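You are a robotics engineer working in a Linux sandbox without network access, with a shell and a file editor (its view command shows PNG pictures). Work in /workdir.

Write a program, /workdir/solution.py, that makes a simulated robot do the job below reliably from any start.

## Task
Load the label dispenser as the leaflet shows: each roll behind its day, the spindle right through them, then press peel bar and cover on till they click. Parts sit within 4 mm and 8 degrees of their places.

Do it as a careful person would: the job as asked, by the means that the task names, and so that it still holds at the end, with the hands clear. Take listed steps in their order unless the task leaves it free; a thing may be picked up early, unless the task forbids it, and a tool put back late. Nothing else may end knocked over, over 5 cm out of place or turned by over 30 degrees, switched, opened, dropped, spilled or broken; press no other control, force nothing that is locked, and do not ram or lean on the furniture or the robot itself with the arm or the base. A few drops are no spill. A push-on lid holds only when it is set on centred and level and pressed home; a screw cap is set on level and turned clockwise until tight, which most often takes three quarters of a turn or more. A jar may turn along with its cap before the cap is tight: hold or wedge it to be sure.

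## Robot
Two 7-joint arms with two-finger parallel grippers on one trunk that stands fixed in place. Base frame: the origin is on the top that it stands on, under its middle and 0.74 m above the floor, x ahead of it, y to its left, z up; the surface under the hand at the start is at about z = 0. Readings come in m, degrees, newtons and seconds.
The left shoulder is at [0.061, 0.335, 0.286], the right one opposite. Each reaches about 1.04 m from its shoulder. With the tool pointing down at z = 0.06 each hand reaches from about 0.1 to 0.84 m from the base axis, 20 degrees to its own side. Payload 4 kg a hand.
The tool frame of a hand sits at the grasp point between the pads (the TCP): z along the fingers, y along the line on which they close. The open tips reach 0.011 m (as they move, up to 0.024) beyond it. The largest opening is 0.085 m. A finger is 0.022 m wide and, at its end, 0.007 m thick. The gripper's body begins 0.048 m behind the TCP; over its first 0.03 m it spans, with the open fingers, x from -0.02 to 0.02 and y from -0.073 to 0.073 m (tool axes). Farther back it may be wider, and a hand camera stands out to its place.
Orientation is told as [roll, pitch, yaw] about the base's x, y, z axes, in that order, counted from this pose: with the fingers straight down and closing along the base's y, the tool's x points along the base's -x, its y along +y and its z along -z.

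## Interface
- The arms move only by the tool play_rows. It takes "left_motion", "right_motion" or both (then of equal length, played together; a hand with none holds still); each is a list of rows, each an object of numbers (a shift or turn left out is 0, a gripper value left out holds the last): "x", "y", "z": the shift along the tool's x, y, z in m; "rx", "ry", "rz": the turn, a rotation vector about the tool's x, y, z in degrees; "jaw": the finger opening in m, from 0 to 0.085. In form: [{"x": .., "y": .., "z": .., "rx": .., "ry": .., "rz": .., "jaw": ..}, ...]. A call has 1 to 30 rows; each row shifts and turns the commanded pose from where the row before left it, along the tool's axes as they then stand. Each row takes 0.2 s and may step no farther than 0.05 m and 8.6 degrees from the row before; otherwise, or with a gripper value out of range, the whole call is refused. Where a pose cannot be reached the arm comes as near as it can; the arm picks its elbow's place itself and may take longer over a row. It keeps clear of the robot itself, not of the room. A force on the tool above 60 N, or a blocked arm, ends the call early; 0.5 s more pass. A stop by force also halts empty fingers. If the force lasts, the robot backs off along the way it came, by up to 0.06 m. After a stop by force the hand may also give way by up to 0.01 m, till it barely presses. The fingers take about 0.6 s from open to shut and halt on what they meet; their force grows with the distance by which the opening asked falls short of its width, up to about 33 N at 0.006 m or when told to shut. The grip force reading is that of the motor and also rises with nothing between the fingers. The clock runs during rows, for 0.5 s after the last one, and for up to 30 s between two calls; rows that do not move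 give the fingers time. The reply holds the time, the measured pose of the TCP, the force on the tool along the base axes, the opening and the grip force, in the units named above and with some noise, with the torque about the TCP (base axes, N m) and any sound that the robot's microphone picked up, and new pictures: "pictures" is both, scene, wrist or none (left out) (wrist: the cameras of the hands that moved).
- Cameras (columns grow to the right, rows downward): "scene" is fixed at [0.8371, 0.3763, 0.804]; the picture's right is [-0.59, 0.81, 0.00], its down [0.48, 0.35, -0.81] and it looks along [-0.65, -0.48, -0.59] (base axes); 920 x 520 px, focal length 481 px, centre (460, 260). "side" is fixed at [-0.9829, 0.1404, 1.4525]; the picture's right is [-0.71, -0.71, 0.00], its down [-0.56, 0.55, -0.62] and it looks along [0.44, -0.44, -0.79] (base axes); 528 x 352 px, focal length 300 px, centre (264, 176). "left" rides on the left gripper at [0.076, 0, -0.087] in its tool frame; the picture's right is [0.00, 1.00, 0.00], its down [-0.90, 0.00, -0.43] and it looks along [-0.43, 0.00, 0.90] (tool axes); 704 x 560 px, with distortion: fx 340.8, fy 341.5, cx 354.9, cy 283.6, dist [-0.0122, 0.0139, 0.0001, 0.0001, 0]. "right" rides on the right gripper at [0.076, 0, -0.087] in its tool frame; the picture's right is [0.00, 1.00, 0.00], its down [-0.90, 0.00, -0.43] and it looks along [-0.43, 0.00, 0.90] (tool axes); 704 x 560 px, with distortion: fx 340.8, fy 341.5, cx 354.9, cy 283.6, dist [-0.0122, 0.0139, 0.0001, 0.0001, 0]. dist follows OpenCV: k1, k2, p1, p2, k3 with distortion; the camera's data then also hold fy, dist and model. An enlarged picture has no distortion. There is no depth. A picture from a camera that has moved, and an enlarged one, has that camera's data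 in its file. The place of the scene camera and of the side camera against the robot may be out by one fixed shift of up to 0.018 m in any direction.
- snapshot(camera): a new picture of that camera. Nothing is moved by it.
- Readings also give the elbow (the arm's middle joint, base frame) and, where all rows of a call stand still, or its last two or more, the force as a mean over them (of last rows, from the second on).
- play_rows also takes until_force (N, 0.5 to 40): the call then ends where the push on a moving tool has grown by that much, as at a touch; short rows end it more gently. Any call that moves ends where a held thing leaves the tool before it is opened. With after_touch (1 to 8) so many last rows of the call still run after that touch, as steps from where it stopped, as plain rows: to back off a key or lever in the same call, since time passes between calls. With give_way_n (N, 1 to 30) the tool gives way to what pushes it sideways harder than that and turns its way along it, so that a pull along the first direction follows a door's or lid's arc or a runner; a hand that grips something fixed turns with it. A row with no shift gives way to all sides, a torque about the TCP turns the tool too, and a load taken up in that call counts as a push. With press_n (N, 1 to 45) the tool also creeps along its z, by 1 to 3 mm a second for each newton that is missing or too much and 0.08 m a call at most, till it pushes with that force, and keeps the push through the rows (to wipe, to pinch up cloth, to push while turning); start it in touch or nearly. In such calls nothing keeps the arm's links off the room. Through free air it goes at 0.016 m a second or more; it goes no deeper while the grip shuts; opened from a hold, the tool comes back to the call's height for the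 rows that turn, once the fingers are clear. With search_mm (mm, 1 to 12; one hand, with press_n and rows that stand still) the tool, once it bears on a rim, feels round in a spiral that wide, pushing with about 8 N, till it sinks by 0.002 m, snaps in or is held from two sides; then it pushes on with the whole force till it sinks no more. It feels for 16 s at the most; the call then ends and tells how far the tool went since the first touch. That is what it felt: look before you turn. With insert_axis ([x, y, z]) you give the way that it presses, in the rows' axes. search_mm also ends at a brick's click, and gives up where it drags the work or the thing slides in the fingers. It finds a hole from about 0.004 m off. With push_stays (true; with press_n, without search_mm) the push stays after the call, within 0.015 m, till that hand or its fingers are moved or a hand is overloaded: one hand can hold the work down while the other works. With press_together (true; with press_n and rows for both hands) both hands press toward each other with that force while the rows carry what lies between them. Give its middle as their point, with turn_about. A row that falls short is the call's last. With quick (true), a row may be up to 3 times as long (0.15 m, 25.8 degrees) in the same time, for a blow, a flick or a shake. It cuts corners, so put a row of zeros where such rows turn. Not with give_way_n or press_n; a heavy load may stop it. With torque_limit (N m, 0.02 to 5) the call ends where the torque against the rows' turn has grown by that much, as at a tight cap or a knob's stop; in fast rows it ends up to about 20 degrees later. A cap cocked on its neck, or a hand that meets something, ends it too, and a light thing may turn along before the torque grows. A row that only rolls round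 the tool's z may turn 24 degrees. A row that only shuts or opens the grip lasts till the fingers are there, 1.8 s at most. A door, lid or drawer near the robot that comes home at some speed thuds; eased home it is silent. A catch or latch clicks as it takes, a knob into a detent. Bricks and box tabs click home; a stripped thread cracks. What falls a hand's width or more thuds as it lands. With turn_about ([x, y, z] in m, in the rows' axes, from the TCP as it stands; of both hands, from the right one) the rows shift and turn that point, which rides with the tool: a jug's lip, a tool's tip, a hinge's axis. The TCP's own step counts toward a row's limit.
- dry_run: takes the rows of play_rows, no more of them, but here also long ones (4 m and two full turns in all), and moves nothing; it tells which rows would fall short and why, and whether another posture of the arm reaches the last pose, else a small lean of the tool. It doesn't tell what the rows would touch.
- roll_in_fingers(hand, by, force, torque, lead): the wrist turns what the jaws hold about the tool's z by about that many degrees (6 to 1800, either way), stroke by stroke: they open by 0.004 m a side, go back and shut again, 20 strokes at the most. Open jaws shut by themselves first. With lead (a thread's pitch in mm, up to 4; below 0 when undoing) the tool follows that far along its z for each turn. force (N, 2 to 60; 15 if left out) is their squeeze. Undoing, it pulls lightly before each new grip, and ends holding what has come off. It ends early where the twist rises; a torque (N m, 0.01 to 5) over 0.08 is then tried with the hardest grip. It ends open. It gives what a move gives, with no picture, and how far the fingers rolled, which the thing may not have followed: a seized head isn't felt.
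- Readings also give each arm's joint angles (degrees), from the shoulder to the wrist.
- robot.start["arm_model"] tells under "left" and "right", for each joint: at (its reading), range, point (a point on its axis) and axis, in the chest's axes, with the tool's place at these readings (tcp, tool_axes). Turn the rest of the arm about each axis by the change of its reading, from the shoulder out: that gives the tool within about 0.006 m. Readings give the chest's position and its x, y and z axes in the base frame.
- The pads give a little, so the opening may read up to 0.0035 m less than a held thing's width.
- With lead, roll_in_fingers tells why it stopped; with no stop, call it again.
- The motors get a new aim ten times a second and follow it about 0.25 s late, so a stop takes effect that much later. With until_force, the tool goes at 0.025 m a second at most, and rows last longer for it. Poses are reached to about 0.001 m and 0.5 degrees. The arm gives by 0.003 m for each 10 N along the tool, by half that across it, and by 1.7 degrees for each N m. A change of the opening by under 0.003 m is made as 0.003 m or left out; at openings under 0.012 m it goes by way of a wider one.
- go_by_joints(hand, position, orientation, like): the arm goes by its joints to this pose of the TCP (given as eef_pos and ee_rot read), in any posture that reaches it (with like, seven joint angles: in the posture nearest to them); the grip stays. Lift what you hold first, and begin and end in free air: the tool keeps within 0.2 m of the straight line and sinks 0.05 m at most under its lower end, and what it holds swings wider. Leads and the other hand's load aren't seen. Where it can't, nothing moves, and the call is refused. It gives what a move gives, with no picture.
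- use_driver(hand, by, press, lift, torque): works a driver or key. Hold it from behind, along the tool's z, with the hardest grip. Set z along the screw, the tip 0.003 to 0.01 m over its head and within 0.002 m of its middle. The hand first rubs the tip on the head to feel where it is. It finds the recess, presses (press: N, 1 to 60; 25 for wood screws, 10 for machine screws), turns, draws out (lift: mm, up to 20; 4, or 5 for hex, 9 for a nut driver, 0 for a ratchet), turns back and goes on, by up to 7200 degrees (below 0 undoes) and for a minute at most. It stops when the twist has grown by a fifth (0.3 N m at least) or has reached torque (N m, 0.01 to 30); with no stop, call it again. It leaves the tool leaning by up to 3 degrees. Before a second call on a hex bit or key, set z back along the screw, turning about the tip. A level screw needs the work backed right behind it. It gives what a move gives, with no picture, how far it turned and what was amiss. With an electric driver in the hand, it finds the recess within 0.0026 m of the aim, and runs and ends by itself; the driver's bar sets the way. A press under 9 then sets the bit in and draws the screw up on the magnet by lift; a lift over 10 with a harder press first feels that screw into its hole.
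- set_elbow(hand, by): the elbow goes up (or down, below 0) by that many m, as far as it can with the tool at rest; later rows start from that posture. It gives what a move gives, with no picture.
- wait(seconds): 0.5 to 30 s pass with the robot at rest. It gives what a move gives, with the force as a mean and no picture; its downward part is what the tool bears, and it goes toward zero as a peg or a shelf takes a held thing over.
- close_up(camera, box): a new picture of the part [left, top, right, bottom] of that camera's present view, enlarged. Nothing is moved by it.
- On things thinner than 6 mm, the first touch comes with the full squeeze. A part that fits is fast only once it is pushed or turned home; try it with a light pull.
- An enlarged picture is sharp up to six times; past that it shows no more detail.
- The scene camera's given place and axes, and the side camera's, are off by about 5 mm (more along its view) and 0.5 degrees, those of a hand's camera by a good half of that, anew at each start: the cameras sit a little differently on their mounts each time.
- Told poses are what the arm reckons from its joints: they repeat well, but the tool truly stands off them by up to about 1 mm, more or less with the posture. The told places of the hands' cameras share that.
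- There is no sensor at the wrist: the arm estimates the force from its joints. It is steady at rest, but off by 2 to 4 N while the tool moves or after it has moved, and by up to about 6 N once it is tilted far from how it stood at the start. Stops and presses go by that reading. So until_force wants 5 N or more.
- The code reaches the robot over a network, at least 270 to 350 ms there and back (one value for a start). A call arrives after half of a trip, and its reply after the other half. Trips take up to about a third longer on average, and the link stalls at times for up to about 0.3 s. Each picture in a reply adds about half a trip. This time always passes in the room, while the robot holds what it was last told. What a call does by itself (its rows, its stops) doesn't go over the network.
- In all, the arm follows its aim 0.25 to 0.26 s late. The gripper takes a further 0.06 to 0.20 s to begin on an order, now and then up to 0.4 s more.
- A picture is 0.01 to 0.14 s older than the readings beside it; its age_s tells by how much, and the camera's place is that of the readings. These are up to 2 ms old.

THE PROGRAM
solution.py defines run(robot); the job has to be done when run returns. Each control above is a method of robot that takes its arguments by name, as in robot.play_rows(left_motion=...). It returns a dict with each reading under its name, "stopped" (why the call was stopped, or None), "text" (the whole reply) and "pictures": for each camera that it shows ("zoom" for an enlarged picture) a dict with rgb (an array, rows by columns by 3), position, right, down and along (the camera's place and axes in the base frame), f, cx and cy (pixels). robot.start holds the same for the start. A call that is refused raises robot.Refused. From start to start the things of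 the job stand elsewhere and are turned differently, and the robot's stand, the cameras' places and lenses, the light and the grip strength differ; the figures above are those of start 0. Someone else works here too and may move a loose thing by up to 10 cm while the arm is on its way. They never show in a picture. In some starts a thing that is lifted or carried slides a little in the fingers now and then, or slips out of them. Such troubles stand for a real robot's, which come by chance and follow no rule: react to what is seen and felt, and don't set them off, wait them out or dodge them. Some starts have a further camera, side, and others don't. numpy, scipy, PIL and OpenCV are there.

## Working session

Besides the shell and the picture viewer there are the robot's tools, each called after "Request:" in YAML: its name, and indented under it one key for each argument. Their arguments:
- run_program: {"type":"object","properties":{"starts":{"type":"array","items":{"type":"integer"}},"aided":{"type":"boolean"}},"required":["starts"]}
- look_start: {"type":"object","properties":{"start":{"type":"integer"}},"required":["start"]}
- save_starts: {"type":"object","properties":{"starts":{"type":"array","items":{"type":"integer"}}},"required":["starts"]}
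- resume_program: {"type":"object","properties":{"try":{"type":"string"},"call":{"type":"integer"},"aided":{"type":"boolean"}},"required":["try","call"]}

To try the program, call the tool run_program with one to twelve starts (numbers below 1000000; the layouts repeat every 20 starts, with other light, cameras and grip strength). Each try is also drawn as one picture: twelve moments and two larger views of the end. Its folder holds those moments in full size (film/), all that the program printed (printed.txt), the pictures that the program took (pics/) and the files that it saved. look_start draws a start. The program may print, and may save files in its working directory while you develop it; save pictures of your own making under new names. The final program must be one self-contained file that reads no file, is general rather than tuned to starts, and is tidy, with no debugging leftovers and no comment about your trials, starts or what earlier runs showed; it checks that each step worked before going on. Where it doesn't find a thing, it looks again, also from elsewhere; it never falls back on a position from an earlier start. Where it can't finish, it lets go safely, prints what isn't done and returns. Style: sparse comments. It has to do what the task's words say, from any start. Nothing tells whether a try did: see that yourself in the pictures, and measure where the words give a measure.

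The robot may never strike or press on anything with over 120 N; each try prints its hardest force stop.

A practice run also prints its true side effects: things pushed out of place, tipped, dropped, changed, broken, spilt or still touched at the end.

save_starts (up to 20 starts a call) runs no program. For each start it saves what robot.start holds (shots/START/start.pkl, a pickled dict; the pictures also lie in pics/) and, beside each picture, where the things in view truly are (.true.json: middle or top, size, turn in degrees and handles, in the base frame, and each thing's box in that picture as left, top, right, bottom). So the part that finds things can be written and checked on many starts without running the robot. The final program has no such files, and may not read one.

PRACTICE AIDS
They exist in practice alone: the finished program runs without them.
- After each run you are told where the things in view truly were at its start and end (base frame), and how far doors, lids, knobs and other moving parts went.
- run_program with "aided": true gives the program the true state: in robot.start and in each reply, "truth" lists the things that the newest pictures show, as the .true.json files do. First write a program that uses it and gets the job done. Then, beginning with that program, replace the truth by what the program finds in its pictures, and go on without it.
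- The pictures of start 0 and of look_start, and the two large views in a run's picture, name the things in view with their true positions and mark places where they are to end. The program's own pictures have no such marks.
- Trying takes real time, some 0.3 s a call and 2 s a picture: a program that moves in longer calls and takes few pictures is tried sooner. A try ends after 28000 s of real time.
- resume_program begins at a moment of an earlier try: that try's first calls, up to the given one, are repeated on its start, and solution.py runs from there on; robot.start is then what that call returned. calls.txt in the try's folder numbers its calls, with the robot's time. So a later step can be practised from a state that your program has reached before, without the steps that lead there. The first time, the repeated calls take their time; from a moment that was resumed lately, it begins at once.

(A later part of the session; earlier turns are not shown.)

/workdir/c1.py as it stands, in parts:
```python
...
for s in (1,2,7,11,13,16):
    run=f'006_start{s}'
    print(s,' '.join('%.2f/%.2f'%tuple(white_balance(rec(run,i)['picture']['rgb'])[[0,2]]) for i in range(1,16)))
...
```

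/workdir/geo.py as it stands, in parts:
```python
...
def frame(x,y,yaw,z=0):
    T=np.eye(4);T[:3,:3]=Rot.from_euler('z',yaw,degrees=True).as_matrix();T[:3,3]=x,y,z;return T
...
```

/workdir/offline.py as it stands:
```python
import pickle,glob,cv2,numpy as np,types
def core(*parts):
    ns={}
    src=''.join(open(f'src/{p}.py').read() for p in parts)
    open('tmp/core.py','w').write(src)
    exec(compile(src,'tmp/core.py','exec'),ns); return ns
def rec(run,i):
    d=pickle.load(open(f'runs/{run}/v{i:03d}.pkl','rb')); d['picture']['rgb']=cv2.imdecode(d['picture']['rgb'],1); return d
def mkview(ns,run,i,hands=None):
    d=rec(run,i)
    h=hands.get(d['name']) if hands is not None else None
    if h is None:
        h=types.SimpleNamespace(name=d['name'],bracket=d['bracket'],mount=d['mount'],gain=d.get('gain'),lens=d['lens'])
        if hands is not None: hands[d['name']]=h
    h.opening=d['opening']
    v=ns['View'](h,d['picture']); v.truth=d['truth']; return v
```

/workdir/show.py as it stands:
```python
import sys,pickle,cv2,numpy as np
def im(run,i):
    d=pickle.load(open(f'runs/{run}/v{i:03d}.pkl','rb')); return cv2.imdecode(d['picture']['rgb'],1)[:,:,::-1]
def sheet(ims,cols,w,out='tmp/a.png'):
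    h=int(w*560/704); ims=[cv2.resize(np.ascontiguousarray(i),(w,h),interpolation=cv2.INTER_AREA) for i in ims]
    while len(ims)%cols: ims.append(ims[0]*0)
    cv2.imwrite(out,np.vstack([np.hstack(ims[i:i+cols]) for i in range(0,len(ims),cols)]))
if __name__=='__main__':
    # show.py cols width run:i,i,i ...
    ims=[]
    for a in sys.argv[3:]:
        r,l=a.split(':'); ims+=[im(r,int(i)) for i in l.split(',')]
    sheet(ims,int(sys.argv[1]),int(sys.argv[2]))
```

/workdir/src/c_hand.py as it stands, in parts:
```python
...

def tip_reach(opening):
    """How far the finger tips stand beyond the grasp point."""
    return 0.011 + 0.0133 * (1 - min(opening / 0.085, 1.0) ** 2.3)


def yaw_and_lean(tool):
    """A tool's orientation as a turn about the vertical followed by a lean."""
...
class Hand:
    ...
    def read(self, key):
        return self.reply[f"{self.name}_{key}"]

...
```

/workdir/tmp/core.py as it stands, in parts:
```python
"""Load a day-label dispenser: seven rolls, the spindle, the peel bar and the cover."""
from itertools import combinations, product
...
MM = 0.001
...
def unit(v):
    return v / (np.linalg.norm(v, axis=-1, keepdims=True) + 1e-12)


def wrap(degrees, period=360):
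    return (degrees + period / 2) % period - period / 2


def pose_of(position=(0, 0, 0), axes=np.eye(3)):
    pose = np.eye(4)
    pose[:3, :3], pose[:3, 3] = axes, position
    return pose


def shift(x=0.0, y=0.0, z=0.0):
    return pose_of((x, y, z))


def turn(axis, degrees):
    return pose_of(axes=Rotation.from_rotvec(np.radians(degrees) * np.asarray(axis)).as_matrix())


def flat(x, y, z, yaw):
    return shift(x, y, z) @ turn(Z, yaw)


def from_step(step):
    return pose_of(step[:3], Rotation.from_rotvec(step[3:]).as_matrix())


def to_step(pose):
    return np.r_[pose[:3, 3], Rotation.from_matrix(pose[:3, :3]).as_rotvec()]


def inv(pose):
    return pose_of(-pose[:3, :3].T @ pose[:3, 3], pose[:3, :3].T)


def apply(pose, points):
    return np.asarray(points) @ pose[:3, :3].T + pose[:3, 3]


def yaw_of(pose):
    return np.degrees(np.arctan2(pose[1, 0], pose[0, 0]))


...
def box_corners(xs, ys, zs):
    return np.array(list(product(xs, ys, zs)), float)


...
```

View /workdir/tmp/a.png

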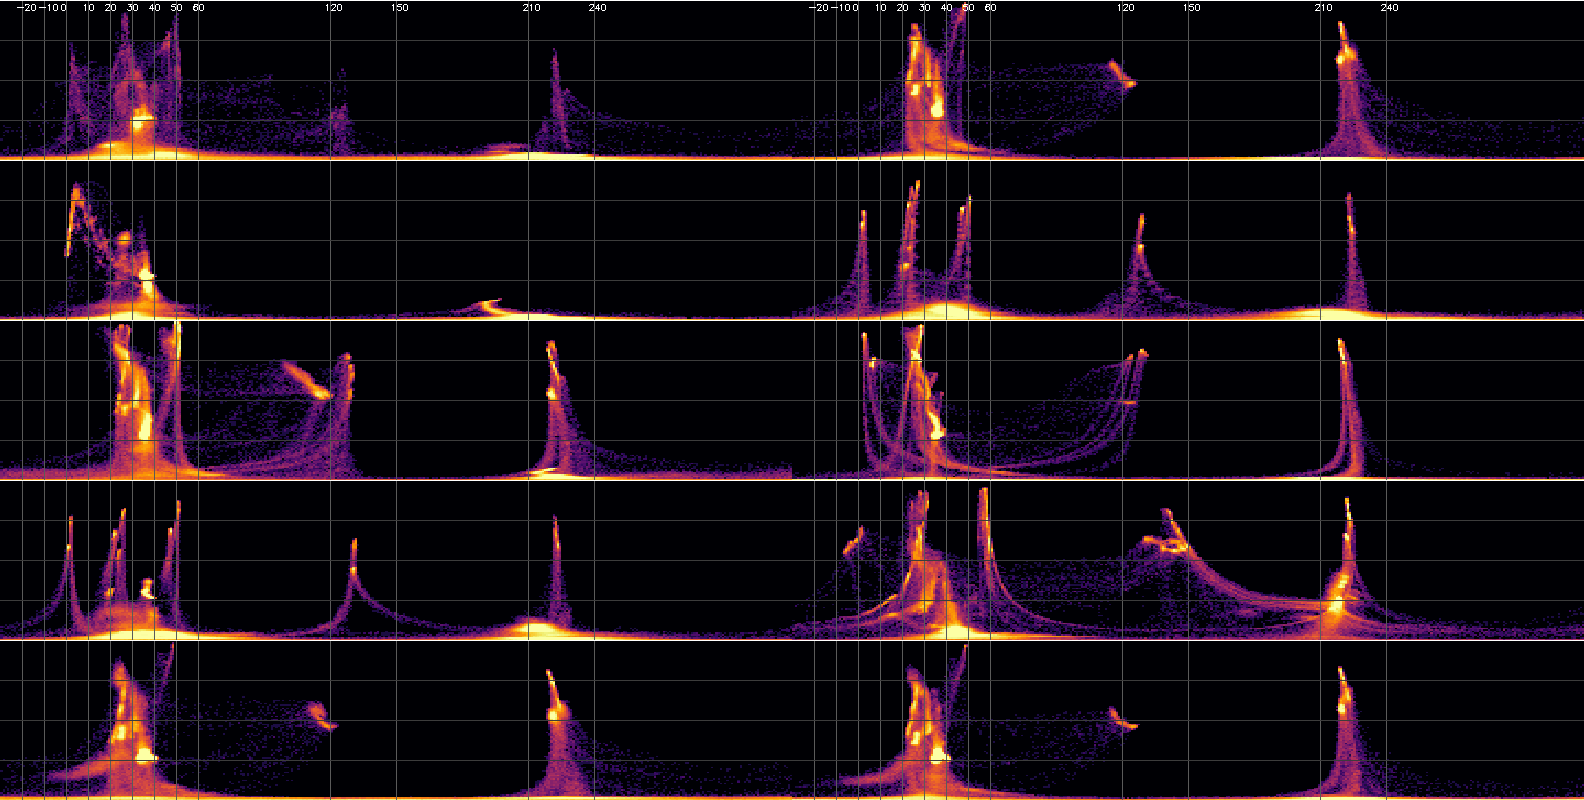

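```bash
cd /workdir/src; cat > b_view.py <<'EOF'


# ---------------------------------------------------------------- pictures

# Hue, saturation, brightness and chroma ranges of each colour.
COLOURS = {
    "blue": ((195, 250), (0.33, 2), (0.10, 2), (-1, 2)),
    "yellow": ((42.5, 66), (0.47, 2), (0.22, 2), (-1, 2)),
    "red": ((-18, 13), (0.36, 2), (0.12, 2), (-1, 2)),
    "brown": ((12, 30.5), (0.22, 0.85), (0.08, 0.72), (-1, 0.40)),
    "green": ((85, 165), (0.25, 2), (0.10, 2), (-1, 2)),
    "orange": ((15, 34), (0.56, 2), (0.25, 2), (0.27, 2)),
    "black": ((-99, 999), (-1, 0.36), (-1, 0.38), (-1, 2)),
    "wood": ((29, 46), (0.16, 0.70), (0.20, 2), (-1, 2)),
}
SOFTNESS = (4.0, 0.12, 0.10, 0.08)


def likeness(rgb, colour):
    """How much each pixel is of that colour, from 0 to 1."""
    rgb = np.ascontiguousarray(rgb, np.float32)
    hue, _, value = np.moveaxis(cv2.cvtColor(rgb.reshape(1, -1, 3), cv2.COLOR_RGB2HSV).reshape(rgb.shape), -1, 0)
    chroma = value - rgb.min(-1)
    result = 1.0
    features = ((hue + 40) % 360 - 40, chroma / (value + 0.02), value, chroma)
    for feature, (low, high), soft in zip(features, COLOURS[colour], SOFTNESS):
        result = result * np.clip(np.minimum(feature - low, high - feature) / soft + 0.5, 0, 1)
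    return result.astype(np.float32)


def white_balance(rgb):
    """Gains that make the commonest pale colour neutral."""
    pixels = rgb[::4, ::4].reshape(-1, 3).astype(float)
    pixels = pixels[(pixels.min(1) > 40) & (pixels.max(1) < 235)]
    gain = np.ones(3)
    for paleness in (0.6, 0.85, 0.9):
        balanced = pixels * gain
        pale = pixels[balanced.min(1) > paleness * balanced.max(1)]
        if len(pale) > 100:
            gain = 1 / np.median(pale / pale.mean(1, keepdims=True), 0)
    return gain.astype(np.float32)


def camera_pose(picture):
    axes = np.stack([picture["right"], picture["down"], picture["along"]], 1)
    return pose_of(picture["position"], Rotation.from_matrix(axes).as_matrix())


def project(lens, camera, points):
    local = apply(inv(camera), points)
    x, y = (local[..., i] / np.maximum(local[..., 2], 1e-3) for i in (0, 1))
    if lens.get("dist") is not None:
        k1, k2, p1, p2, k3 = lens["dist"]
        r = np.minimum(x * x + y * y, 4.0)
        k = 1 + r * (k1 + r * (k2 + r * k3))
        x, y = x * k + 2 * p1 * x * y + p2 * (r + 2 * x * x), y * k + p1 * (r + 2 * y * y) + 2 * p2 * x * y
    return np.stack([lens["f"] * x + lens["cx"], lens.get("fy", lens["f"]) * y + lens["cy"]], -1)


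def sample(image, pixels):
    grid = np.clip(pixels - 0.5, -9, 9999).astype(np.float32)
    return cv2.remap(image, grid[..., 0], grid[..., 1], cv2.INTER_LINEAR)


def tip_reach(opening):
    """How far the finger tips stand beyond the grasp point."""
    return 0.011 + 0.0133 * (1 - min(opening / 0.085, 1.0) ** 2.3)


def gripper_blocks(opening):
    """Convex pieces that enclose the gripper, in the tool's frame."""
    w, tip = opening / 2, tip_reach(opening)
    pad = box_corners((-0.011, 0.011), (w, w + 0.007), (tip, tip - 0.038))
    back = np.r_[box_corners((-0.008, 0.008), (w + 0.006, w + 0.014), (tip - 0.002,)),
                 box_corners((-0.014, 0.014), (w + 0.002, w + 0.024), (tip - 0.04,))]
    links = np.r_[box_corners((-0.016, 0.016), (w + 0.002, w + 0.034), (tip - 0.036,)),
                  box_corners((-0.02, 0.02), (0.008, 0.075), (-0.07,))]
    palm = box_corners((-0.02, 0.02), (0, 0.03), (-0.054, -0.08))
    return [block * (1, side, 1) for block in (pad, back, links, palm) for side in (-1, 1)]


class View:
    """A picture of a hand's camera."""

    def __init__(self, hand, picture):
        self.hand, self.lens = hand, picture
        self.image = picture["rgb"].astype(np.float32) * (hand.gain / 255)
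        self.told = camera_pose(picture)
        self.tool = self.told @ inv(hand.bracket)
        self.clear = np.ones(self.image.shape[:2], np.float32)
        self.maps = {}
        self.hide(self.tool, hand.opening)

    @property
    def camera(self):
        return self.told @ self.hand.mount

    @property
    def eye(self):
        return self.camera[:3, 3]

    def project(self, points):
        return project(self.lens, self.camera, points)

    def hull(self, points):
        return cv2.convexHull(np.clip(self.project(points), -5000, 5000).astype(np.int32))

    def hide(self, tool, opening):
        for block in gripper_blocks(opening):
            cv2.fillConvexPoly(self.clear, self.hull(apply(tool, block)), 0)

    def scale(self, point):
        """Pixels to the metre at that point."""
        return self.lens["f"] / max(apply(inv(self.camera), point)[2], 0.02)

    def at_level(self, pixel, z):
        """The point at height z that is seen at this pixel."""
        target = np.array(pixel, float)
        for _ in range(3):
            ray = self.camera[:3, :3] @ [*((target - (self.lens["cx"], self.lens["cy"])) / self.lens["f"]), 1]
            point = self.eye + ray * (z - self.eye[2]) / min(ray[2], -0.05)
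            target += pixel - self.project(point)
        return point

    def map(self, colour):
        if colour not in self.maps:
            self.maps[colour] = likeness(cv2.GaussianBlur(self.image, (0, 0), 0.8), colour) * self.clear
        return self.maps[colour]

    def values(self, image, points):
        return sample(image, self.project(np.reshape(points, (-1, 1, 3))))[:, 0]

    def sees(self, points):
        return self.values(self.clear, points) > 0.99

    def blobs(self, colour, z, least, join=0.0):
        """Pixel lists of the patches of a colour whose area at height z is at least the given one."""
        scale = self.scale(self.at_level(np.array(self.clear.shape[::-1]) / 2, z))
        mask = (self.map(colour) > 0.5).astype(np.uint8)
        size = int(join * scale) | 1
        mask = cv2.morphologyEx(mask, cv2.MORPH_CLOSE, np.ones((size, size), np.uint8))
        count, labels, stats, _ = cv2.connectedComponentsWithStats(mask)
        large = [i for i in np.argsort(-stats[:, 4]) if i and stats[i, 4] > least * scale ** 2]
        return [np.argwhere(labels == i)[:, ::-1] + 0.5 for i in large[:14]]

    def cross_sections(self, points, tangents, outward, offsets, along):
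        centre = self.project(points)
        tangent = unit(self.project(points + 1e-4 * tangents) - centre)
        normal = tangent[:, ::-1] * (1, -1)
        normal *= np.where(((self.project(points + 1e-4 * outward) - centre) * normal).sum(1) < 0, -1, 1)[:, None]
        grid = centre[:, None] + normal[:, None] * np.atleast_2d(offsets)[..., None]
        profile = np.mean([sample(self.image, grid + k * tangent[:, None]) for k in along], 0)
        return centre, normal, profile, sample(self.clear, grid)

    def find_edges(self, points, tangents, outward, colour, reach):
        """Where a colour ends near each point: pixel, normal, and whether it was found and could be seen."""
        if colour == "steel":
            return self.find_rod(points, tangents, outward, reach)
        scale = self.scale(points.mean(0))
        pitch = max(0.5, scale * 0.00015)
        count = int(max(reach * scale, 1.5) / pitch) + 5
        offsets = np.arange(-count, count + 1) * pitch
        centre, normal, profile, clear = self.cross_sections(points, tangents, outward, offsets,
                                                             pitch * np.array([-4, -2, 0, 2, 4]))
        like = likeness(profile, colour)
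        slope = np.linalg.norm(profile[:, 6:-2] - profile[:, 2:-6], axis=2)
        inside, outside = np.maximum(like[:, :-8], like[:, 1:-7]), np.minimum(like[:, 8:], like[:, 7:-1])
        brighter = profile[:, 7:-1].min(2) - profile[:, 1:-7].min(2)
        score = np.sqrt(slope) * inside * np.maximum(1 - outside, np.clip(brighter * 6 - 0.3, 0, 1))
        rows, best = np.arange(len(points)), score.argmax(1)
        found = score[rows, best] > 0.12
        for _ in range(3):
            near = np.clip(best[:, None] + (-1, 0, 1), 0, slope.shape[1] - 1)
            best = near[rows, slope[rows[:, None], near].argmax(1)]
        found &= (best > 0) & (best < slope.shape[1] - 1)
        best = np.clip(best, 1, slope.shape[1] - 2)
        a, b, c = (slope[rows, best + k] for k in (-1, 0, 1))
        offset = offsets[best + 4] + pitch * np.clip(0.5 * (a - c) / np.minimum(a - 2 * b + c, -1e-6), -1, 1)
        visible = clear[:, count - 4:count + 5].min(1) > 0.99
        found &= visible & (clear[rows, best + 7] > 0.99) & (clear[rows, best + 1] > 0.99)
        return centre + normal * offset[:, None], normal, found, visible

    def find_rod(self, points, tangents, outward, reach):
        """As find_edges, for the middle line of the steel rod."""
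        pitch, half = 0.25 * MM, int(ROD_RADIUS / (0.25 * MM))
        count = int(max(reach, 1.5 * MM) / pitch) + half + 10
        normals = unit(np.cross(tangents, points - self.eye))
        offsets = np.arange(-count, count + 1) * pitch
        grid = points[:, None] + normals[:, None] * offsets[:, None]
        profile = np.mean([sample(self.image, self.project(grid + k * MM * tangents[:, None]))
                           for k in range(-6, 7, 2)], 0)
        visible = sample(self.clear, self.project(grid[:, count - half - 6:count + half + 7])).min(1) > 0.99
        score = []
        for middle in range(half + 10, 2 * count - half - 9):
            sides = [profile[:, middle + s * (half + 6) + np.arange(-3, 4)].mean(1, keepdims=True) for s in (-1, 1)]
            share = np.linspace(0, 1, 2 * half + 19)[:, None]
            window = profile[:, middle - half - 9:middle + half + 10]
            odd = np.minimum(np.linalg.norm(window - sides[0] * (1 - share) - sides[1] * share, axis=2), 0.16)
            score.append(odd[:, 9:-9].mean(1) - (odd[:, :8].mean(1) + odd[:, -8:].mean(1)) / 2)
        score = np.array(score).T
        weight = np.maximum(score - 0.85 * score.max(1, keepdims=True), 0) + 1e-9
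        offset = weight @ offsets[half + 10:-half - 10] / weight.sum(1)
        normal = unit(self.project(points + 1e-4 * normals) - self.project(points))
        return self.project(points + normals * offset[:, None]), normal, visible & (score.max(1) > 0.035), visible
EOF
python3 - <<'EOF'
import re
s=open('/workdir/src/c_hand.py').read()
s=s.replace('''def tip_reach(opening):
    """How far the finger tips stand beyond the grasp point."""
    return 0.011 + 0.0133 * (1 - min(opening / 0.085, 1.0) ** 2.3)


''','')
open('/workdir/src/c_hand.py','w').write(s)
EOF
cat > b2_models.py <<'EOF'


# ---------------------------------------------------------------- the things

# The dispenser's frame: on the top of its base plate, x from Monday to Sunday, y away from the day strip.
DAYS = (("Monday", "blue"), ("Tuesday", "yellow"), ("Wednesday", "red"), ("Thursday", "brown"),
        ("Friday", "green"), ("Saturday", "orange"), ("Sunday", "black"))
PLATE_TOP = 0.007
BAY_PITCH = 0.03033
AXIS_Y, AXIS_Z = 0.0266, 0.027
STRIP_Y = -0.0528
ROLL_RADIUS, ROLL_HALF = 0.026, 0.012
ROD_RADIUS = 0.005


def bay_x(day):
    return (day - 3) * BAY_PITCH


def rectangle_edges(x, y, half_x, half_y):
    sides = []
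    for s in (-1, 1):
        sides += [((x + s * half_x, y + t * half_y, 0), Y, s * X) for t in np.linspace(-0.6, 0.6, 4)]
        sides += [((x + t * half_x, y + s * half_y, 0), X, s * Y) for t in np.linspace(-0.7, 0.7, 5)]
    return [np.array(column) for column in zip(*sides)]


def prism(profile, xs):
    return np.array([(x, y, z) for x in xs for y, z in profile])


def circle(radius, count=24):
    angles = np.arange(count) * 2 * np.pi / count
    return radius * np.stack([np.cos(angles), np.sin(angles)], 1)


def outline(corners, eye, spacing):
    """Points, tangents and outward directions along the silhouette of a convex body."""
    middle = corners.mean(0)
    sight = unit(middle - eye)
    across = unit(np.cross(sight, (0.31, 0.52, 0.13)))
    rays = (corners - eye) @ np.stack([across, np.cross(sight, across), sight], 1)
    ring = corners[cv2.convexHull((1000 * rays[:, :2] / np.maximum(rays[:, 2:], 1e-3)).astype(np.float32),
                                  returnPoints=False)[:, 0]]
    points, tangents = [], []
    for a, b in zip(ring, np.roll(ring, -1, 0)):
        length = np.linalg.norm(np.cross(b - a, unit(a - eye)))
        count = int(length / spacing) if length > 0.03 else int(length / (1.5 * MM) + 0.3)
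        points += [a + (b - a) * (k + 0.5) / count for k in range(count)]
        tangents += [unit(b - a)] * count
    points, tangents = np.array(points), np.array(tangents)
    outward = unit(np.cross(tangents, points - eye))
    return points, tangents, outward * np.sign(((points - middle) * outward).sum(1))[:, None]


class Dispenser:
    name = "dispenser"
    corners = box_corners((-0.117, 0.117), (-0.064, 0.063), (-PLATE_TOP, 0.056))
    strip = box_corners((-0.107, 0.107), (-0.063, -0.042), (0,))

    def __init__(self):
        self.empty = True

    def edges(self, eye):
        groups = [(*rectangle_edges(bay_x(i), STRIP_Y, 0.01395, 0.0088), colour) for i, (_, colour) in enumerate(DAYS)]
        if self.empty:
            groups += [(*rectangle_edges(bay_x(i), AXIS_Y, 0.01114, 0.0076), DAYS[i][1]) for i in range(6)]
        return groups


class Roll:
    """x along its axis."""
    corners = solid = prism(circle(ROLL_RADIUS), (-ROLL_HALF, ROLL_HALF))
    area = 350e-6

    def __init__(self, day):
        self.name, self.colour = f"{DAYS[day][0]} roll", DAYS[day][1]
        self.seat = shift(bay_x(day), AXIS_Y, AXIS_Z)

    def postures(self, bearing):
        return [flat(0, 0, 0.034, yaw) for yaw in range(0, 180, 15)] + [shift(z=0.016) @ turn(Y, 90)]

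    def edges(self, eye):
        radial = prism(circle(1, 60), (0,))
        around = np.cross(X, radial)
        facing = (unit(eye - ROLL_RADIUS * radial) * radial).sum(1)
        parts = []
        for s in (-1, 1):
            front = facing > 0.35
            parts.append((ROLL_RADIUS * radial[front] + s * LABEL_HALF * X, around[front], s * X + 0 * around[front]))
            if s * unit(eye - s * ROLL_HALF * X)[0] > 0.2:
                parts.append((ROLL_RADIUS * radial + s * ROLL_HALF * X, around, radial))
        distance = np.hypot(*eye[1:])
        if distance > 2 * ROLL_RADIUS:
            for s in (-1, 1):
                angle = np.arctan2(eye[2], eye[1]) + s * np.arccos(ROLL_RADIUS / distance)
                normal = np.tile((0, np.cos(angle), np.sin(angle)), (7, 1))
                parts.append((ROLL_RADIUS * normal + np.linspace(-0.008, 0.008, 7)[:, None] * X, X + 0 * normal, normal))
        return [(*(np.concatenate(column) for column in zip(*parts)), self.colour)]


class RedPart:
    """Found by its convex red piece, which lies along x."""
    colour = "red"

    def postures(self, bearing):
        return [flat(0, 0, self.height, bearing + yaw) for yaw in self.doubt]

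    def edges(self, eye):
        return [(*outline(self.solid, eye, 0.005), self.colour)]


class PeelBar(RedPart):
    name, area, height, doubt = "peel bar", 900e-6, 0.023, (-1, 0, 1)
    corners = solid = prism(np.array([(-6, -3.5), (-6, 3.5), (-3, 7), (3, 7), (6, 3.5), (6, -3.5), (3, -7), (-3, -7)]) * MM,
                            (-0.112, 0.112))
    seat = shift(0, -0.0302, 0.014)


class Cover(RedPart):
    """Its frame is in the middle of the handle."""
    name, area, height, doubt = "cover", 350e-6, 0.035, (-30, -15, 0, 15, 30)
    solid = np.concatenate([box_corners((-x, x), (-y, y), (-0.008, z)) for x, y, z in
                            ((0.022, 0.0055, 0.0065), (0.0205, 0.007, 0.0065), (0.0205, 0.0055, 0.008))])
    corners = box_corners((-0.1205, 0.1205), (-0.0315, 0.0315), (-0.027, -0.008))
    seat = shift(0, AXIS_Y, 0.066)


class Spindle(RedPart):
    """Its frame is in the middle of the knob, x toward the tip."""
    name, area, height, doubt = "spindle", 250e-6, 0.021, range(0, 180, 30)
    tip = 0.241
    solid = prism(circle(0.0098, 16), (-0.013, 0.013))
    corners = box_corners((-0.013, tip), (-0.01, 0.01), (-0.01, 0.01))
    seat = flat(0.13, AXIS_Y, AXIS_Z, 180)

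    def edges(self, eye):
        points, tangents, outward = outline(self.solid, eye, 0.005)
        free = (points[:, 0] < 0.012) | (abs(outward[:, 0]) < 0.7) | (eye[0] < 0)
        line = np.arange(0.03, self.tip - 0.012, 0.008)[:, None] * X
        return [(points[free], tangents[free], outward[free], self.colour), (line, X + 0 * line, Y + 0 * line, "steel")]


LABEL_HALF = 0.0108


# ---------------------------------------------------------------- fitting the things to pictures

def match_edges(thing, pose, view, reach):
    """The thing's edge points that were found, their pixels and normals, and how many should show."""
    rows, shown = [], 0
    for points, tangents, outward, colour in thing.edges(apply(inv(pose), view.eye)):
        pixels, normals, found, visible = view.find_edges(
            apply(pose, points), tangents @ pose[:3, :3].T, outward @ pose[:3, :3].T, colour, reach)
        rows.append((points[found], pixels[found], normals[found]))
        shown += visible.sum()
    return (*(np.concatenate(column) for column in zip(*rows)), shown)


def edge_errors(match, lens, camera, pose):
    points, pixels, normals, _ = match
    return ((project(lens, camera, apply(pose, points)) - pixels) * normals).sum(1)


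def soften(errors):
    return np.sign(errors) * np.sqrt(np.log1p(errors ** 2))


def fit(thing, pose, views, slack, reaches=(3, 2, 1)):
    """Refine a pose; slack is its doubt along and about its own axes (mm, degrees).

    Returns the pose and the share of the thing's edges in view that are where it says.
    """
    slack = np.array(slack) * [MM, MM, MM, *[np.pi / 180] * 3]
    start, x = pose, np.zeros(6)
    grain = [max(0.5, view.scale(pose[:3, 3]) * 0.2 * MM) for view in views]
    cameras = [view.camera for view in views]
    for reach in reaches:
        matches = [match_edges(thing, pose, view, reach * MM) for view in views]
        if sum(len(match[0]) for match in matches) < 10:
            return pose, 0.0

        def errors(x, widen):
            moved = start @ from_step(x * slack)
            return np.concatenate([edge_errors(match, view.lens, camera, moved) / (size * widen)
                                   for match, view, camera, size in zip(matches, views, cameras, grain)])

        x = least_squares(lambda x: np.r_[soften(errors(x, reach)), x], x, method="lm", max_nfev=70, xtol=1e-4, ftol=1e-4).x
        pose = start @ from_step(x * slack)
    return pose, (abs(errors(x, 1)) < 2).sum() / max(sum(match[3] for match in matches), 30)


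def calibrate(hand, dispenser, pose, views):
    """Find how the camera sits on the hand from several views of the dispenser; gives the dispenser's pose."""
    matches = []
    for view in views:
        seen, quality = fit(dispenser, pose, [view], (10, 10, 5, 0.5, 0.5, 2), (7, 4, 2, 1))
        if quality > 0.45:
            matches.append((view, match_edges(dispenser, seen, view, 1 * MM)))
    if len(matches) < 3:
        return None
    mount_slack = np.array([0.004] * 3 + [0.005] * 3)
    pose_slack = np.array([0.01, 0.01, 0.0005, 0, 0, 0.03])
    arm_slack = np.array([0.0004] * 3 + [0.001] * 3)

    def errors(x):
        mount, moved = from_step(x[:6] * mount_slack), pose @ from_step(x[6:12] * pose_slack)
        terms = [edge_errors(match, view.lens, view.told @ mount @ from_step(own * arm_slack), moved) / 0.6
                 for (view, match), own in zip(matches, x[12:].reshape(-1, 6))]
        return np.r_[np.concatenate(terms), x]

    x = least_squares(errors, np.zeros(12 + 6 * len(matches))).x
    x = least_squares(errors, x, loss="soft_l1").x
    hand.mount = from_step(x[:6] * mount_slack)
    return pose @ from_step(x[6:12] * pose_slack)


def find_dispenser(dispenser, view):
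    """Search a picture for the day strip."""
    spots = [(i, view.at_level(blob.mean(0), PLATE_TOP)) for i in (0, 1, 2, 4, 5)
             for blob in view.blobs(DAYS[i][1], PLATE_TOP, 50e-6, 0.004)]
    cell = box_corners((-0.012, -0.006, 0, 0.006, 0.012), (-0.007, 0.007), (0,))
    guesses = []
    for (i, a), (j, b) in combinations(spots, 2):
        if i < j and abs(np.linalg.norm(b - a) - (j - i) * BAY_PITCH) < 0.007:
            yaw = np.degrees(np.arctan2(*(b - a)[1::-1]))
            for y in (STRIP_Y, AXIS_Y):
                pose = flat(*(a + b) / 2, yaw) @ shift(-bay_x((i + j) / 2), -y)
                score = sum(view.values(view.map(colour), apply(pose, cell + (bay_x(k), STRIP_Y, 0))).mean()
                            for k, (_, colour) in enumerate(DAYS))
                score += sum(view.values(view.map("black"), apply(pose, cell + (bay_x(k), -0.028, 0))).mean()
                             for k in range(7)) / 4
                guesses.append((score, pose))
    guesses.sort(key=lambda guess: -guess[0])
    fits = [fit(dispenser, pose, [view], (5, 5, 3, 0, 0, 3), (4, 3, 2, 1)) for score, pose in guesses[:4] if score > 1.5]
    fits = [(pose, quality) for pose, quality in fits if view.sees(apply(pose, cell * (8, 1, 1) + STRIP_Y * Y)).mean() > 0.5]
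    return max(fits, key=lambda found: found[1], default=(None, 0.0))


def silhouette_match(view, thing, posture, pixel, span):
    """Slide the thing's silhouette over the picture near a pixel; gives the score and the pose."""
    pose = pose_of(view.at_level(pixel, posture[2, 3]), posture[:3, :3])
    scale = view.scale(pose[:3, 3])
    shrink = min(1.0, 1 / (scale * MM))
    shape = view.hull(apply(pose, thing.solid))[:, 0]
    low, high = shape.min(0) - int(0.006 * scale), shape.max(0) + int(0.006 * scale)
    if (high - low).max() > 2500:
        return 0.0, pose
    body = np.zeros((shrink * (high - low))[::-1].astype(int) + 1, np.float32)
    cv2.fillConvexPoly(body, np.round(shrink * (shape - low)).astype(np.int32), 1)
    ring = cv2.dilate(body, np.ones((9, 9))) - body
    margin = int(span * scale * shrink) + 1
    grid = np.mgrid[-margin:body.shape[0] + margin, -margin:body.shape[1] + margin].T.swapaxes(0, 1)[..., ::-1]
    crop = sample(view.map(thing.colour), low + grid / shrink)
    scores = cv2.matchTemplate(crop, body / body.sum() - ring / max(ring.sum(), 1), cv2.TM_CCORR)
    _, score, _, corner = cv2.minMaxLoc(scores)
    return score, pose_of(view.at_level(pixel + (np.array(corner) - margin) / shrink, posture[2, 3]), posture[:3, :3])


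def rod_direction(view, pose):
    """Turn a knob's pose toward the rod that sticks out of it."""
    band = box_corners(np.linspace(0.025, 0.2, 36), np.linspace(-0.009, 0.009, 19), (0,))
    scores = []
    for yaw in np.arange(0, 360, 0.75):
        pixels = view.project(apply(flat(*pose[:3, 3], yaw), band)).reshape(36, 19, 2)
        clear = sample(view.clear, pixels).min(1) > 0.99
        steps = np.diff(sample(view.image, pixels)[clear], axis=1)
        scores.append(np.linalg.norm(np.median(steps, 0), axis=1).sum() if clear.sum() > 8 else 0)
    return flat(*pose[:3, 3], 0.75 * np.argmax(scores))


def find_part(thing, view, allowed):
    """Search a picture for a loose part; gives its pose and the quality of the fit."""
    guesses = []
    for blob in view.blobs(thing.colour, 0.035, thing.area, 0.004):
        middle = view.at_level(blob.mean(0), 0.035)
        scale = view.scale(middle)
        spread, axes = np.linalg.eigh(np.cov(blob.T) + 1e-6 * np.eye(2))
        length = np.sqrt(12 * spread[1]) / scale
        size = np.linalg.norm(np.ptp(thing.solid, axis=0))
        if not 0.35 * size < length < 2.6 * size or not allowed(middle):
            continue
        ahead = view.at_level(blob.mean(0) + 5 * axes[:, 1], 0.035) - middle
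        bearing = np.degrees(np.arctan2(ahead[1], ahead[0]))
        span = 0.012 + abs(length - size) / 2
        found = [silhouette_match(view, thing, posture, blob.mean(0), span) for posture in thing.postures(bearing)]
        guesses += sorted(found, key=lambda guess: -guess[0])[:4 if isinstance(thing, Roll) else 1]
    fits = []
    for score, pose in sorted(guesses, key=lambda guess: -guess[0])[:8]:
        if score > 0.3 and allowed(pose[:3, 3]):
            if isinstance(thing, Spindle):
                pose = rod_direction(view, pose)
            slack = (6, 6, 6, 0, 4, 8) if isinstance(thing, Roll) else (6, 6, 6, 0, 1, 8)
            fits.append(fit(thing, pose, [view], slack, (4, 3, 2, 1.5)))
    return max(fits, key=lambda found: found[1], default=(None, 0.0))
EOF
cd ..; cat >> offline.py <<'EOF'
def draw(ns,view,items):
    im=np.ascontiguousarray(view.lens['rgb'][:,:,::-1]).copy()
    im[view.clear<.5]=im[view.clear<.5]*.5+np.array([60,0,60])
    for thing,pose in items:
        if pose is None: continue
        for p,t,o,c in thing.edges(ns['apply'](ns['inv'](pose),view.eye)):
            q,n,f,vis=view.find_edges(ns['apply'](pose,p),t@pose[:3,:3].T,o@pose[:3,:3].T,c,0.0015)
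            P=view.project(ns['apply'](pose,p))
            for a,b,ff,vv in zip(P,q,f,vis):
                if vv: cv2.circle(im,tuple(((a-.5)*16).astype(int)),16,(0,255,0) if ff and np.linalg.norm(a-b)<2*max(.5,view.scale(pose[:3,3])*2e-4) else (255,0,255),-1,cv2.LINE_AA,4)
    return im
EOF
cat > e1.py <<'EOF'
from offline import *
import time,sys
ns=core('a_base','b_view','b2_models'); globals().update(ns)
np.set_printoptions(linewidth=200,precision=1,suppress=True)
from show import sheet
ims=[]
for s in (1,2,7,11,13,16):
    run=f'006_start{s}'; hands={}; t0=time.time()
    for nm,i in (('left',0),('right',8)):
        d=rec(run,i+1); hands[nm]=types.SimpleNamespace(name=nm,bracket=d['bracket'],mount=np.eye(4),gain=white_balance(cv2.imread(f'runs/{run}/pics/000_{nm}.png')[:,:,::-1]),lens=d['lens'])
    V={i:mkview(ns,run,i,hands) for i in range(1,16)}
    T=V[15].truth; D=Dispenser(); t=T['label dispenser']
    print('==',s,t['centre'],t['yaw'])
    for nm,i in (('left',0),('right',8)):
        f=[find_dispenser(D,V[i+k]) for k in (1,2)]
        p,q=max(f,key=lambda a:a[1])
        p=calibrate(hands[nm],D,p,[V[i+k] for k in (3,4,5)])
        m=to_step(hands[nm].mount)
        per=[fit(D,p,[V[i+k]],(3,3,1,0,0,1)) for k in (3,4,5)]
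        print(nm,[round(a[1],2) for a in f],p[:3,3]*1e3,round(yaw_of(p),2),'mount',m[:3]*1e3,np.round(np.degrees(m[3:]),2).tolist(),' '.join('%s%.2f'%((a[:3,3]-p[:3,3])*1e3,b) for a,b in per))
    ok=lambda c: 0.1<c[0]<0.55 and not (abs(apply(inv(p),c)[:2])<(0.12,0.066)).all()
    items=[];o=''
    for d in range(7):
        r=Roll(d); a,q=find_part(r,V[1],ok); t=T[r.name.lower().replace(' ',' label ')]; items.append((r,a))
        o+='%s%s%.0f/%.2f '%(r.name[:2],(a[:3,3]-t['centre'])*1e3,wrap(yaw_of(a)-t['yaw']-90,180),q) if a is not None else r.name+' none '
    print(o); ims.append(draw(ns,V[1],items)[:280,176:528]);o=''
    for k,d in ((6,3),(7,6),(8,5)):
        r=Roll(d); a,q=find_part(r,V[k],ok); t=T[r.name.lower().replace(' ',' label ')]
        o+='%s%s%.1f/%.2f '%(r.name[:2],(a[:3,3]-t['centre'])*1e3,wrap(yaw_of(a)-t['yaw']-90,180),q) if a is not None else r.name+' none '
        if k==6+s%3: ims.append(draw(ns,V[k],[(r,a)]))
    print(o)
    for k in (9,14,15):
        o='';items=[]
        for r,n in ((Spindle(),'roll spindle'),(PeelBar(),'peel bar'),(Cover(),'dispenser cover')):
            a,q=find_part(r,V[k],ok); t=T[n]; items.append((r,a))
            if a is None: o+=n+' none '; continue
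            c=apply(a,[0.114,0,0]) if n=='roll spindle' else a[:3,3]
            o+='%s%s%.1f/%.2f '%(r.name[:2],(c-t['centre'])*1e3,wrap(yaw_of(a)-t['yaw']+(90 if n=='roll spindle' else 0),180),q)
        print(k,o)
        if k==15: ims.append(draw(ns,V[k],items))
    print('time %.1f'%(time.time()-t0))
sheet(ims[:9],3,620)
EOF
python3 e1.py
```

```text
== 1 [0.257, 0.014, 0.032] -151.0
left [0.0, np.float64(0.71)] [258.7  13.9   9. ] -151.39 mount [-0.5  1.9  0.1] [-0.13, 0.0, -0.06] [ 0.1  0.  -0.2]1.00 [ 0.2 -0.2  0.3]1.00 [ 0.1 -0.2 -0.2]1.00Traceback (most recent call last):
  File "/workdir/e1.py", line 19, in <module>
    per=[fit(D,p,[V[i+k]],(3,3,1,0,0,1)) for k in (3,4,5)]
         ~~~^^^^^^^^^^^^^^^^^^^^^^^^^^^^
  File "tmp/core.py", line 457, in fit
    grain = [max(0.5, view.scale(pose[:3, 3]) * 0.2 * MM) for view in views]
                                 ~~~~^^^^^^^
TypeError: 'NoneType' object is not subscriptable
```

```bash
cd /workdir; sed -i 's|    mount_slack = np.array(\[0.004\] \* 3 + \[0.005\] \* 3)|    pose = at_height(pose, PLATE_TOP)\n&|' src/b2_models.py; python3 - <<'EOF'
s=open('/workdir/e1.py').read()
s=s.replace("        p=calibrate(","        if p is None: print('NOT FOUND',nm); p=flat(*t['centre'][:2],0.007,t['yaw']); ims.append(draw(ns,V[i+2],[(D,p)]))\n        p=calibrate(").replace("[round(a[1],2) for","[round(float(a[1]),2) for")
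open('/workdir/e1.py','w').write(s)
EOF
python3 e1.py
```

```text
== 1 [0.257, 0.014, 0.032] -151.0
left [0.0, 0.71] [258.5  14.    7.1] -151.39 mount [-0.5  1.6  2. ] [-0.13, 0.0, -0.07] [ 0.  -0.1 -0.2]1.00 [0.2 0.1 0.3]1.00 [ 0.2 -0.4 -0.2]1.00Traceback (most recent call last):
  File "/workdir/e1.py", line 20, in <module>
    per=[fit(D,p,[V[i+k]],(3,3,1,0,0,1)) for k in (3,4,5)]
         ~~~^^^^^^^^^^^^^^^^^^^^^^^^^^^^
  File "tmp/core.py", line 457, in fit
    grain = [max(0.5, view.scale(pose[:3, 3]) * 0.2 * MM) for view in views]
                                 ~~~~^^^^^^^
TypeError: 'NoneType' object is not subscriptable
```

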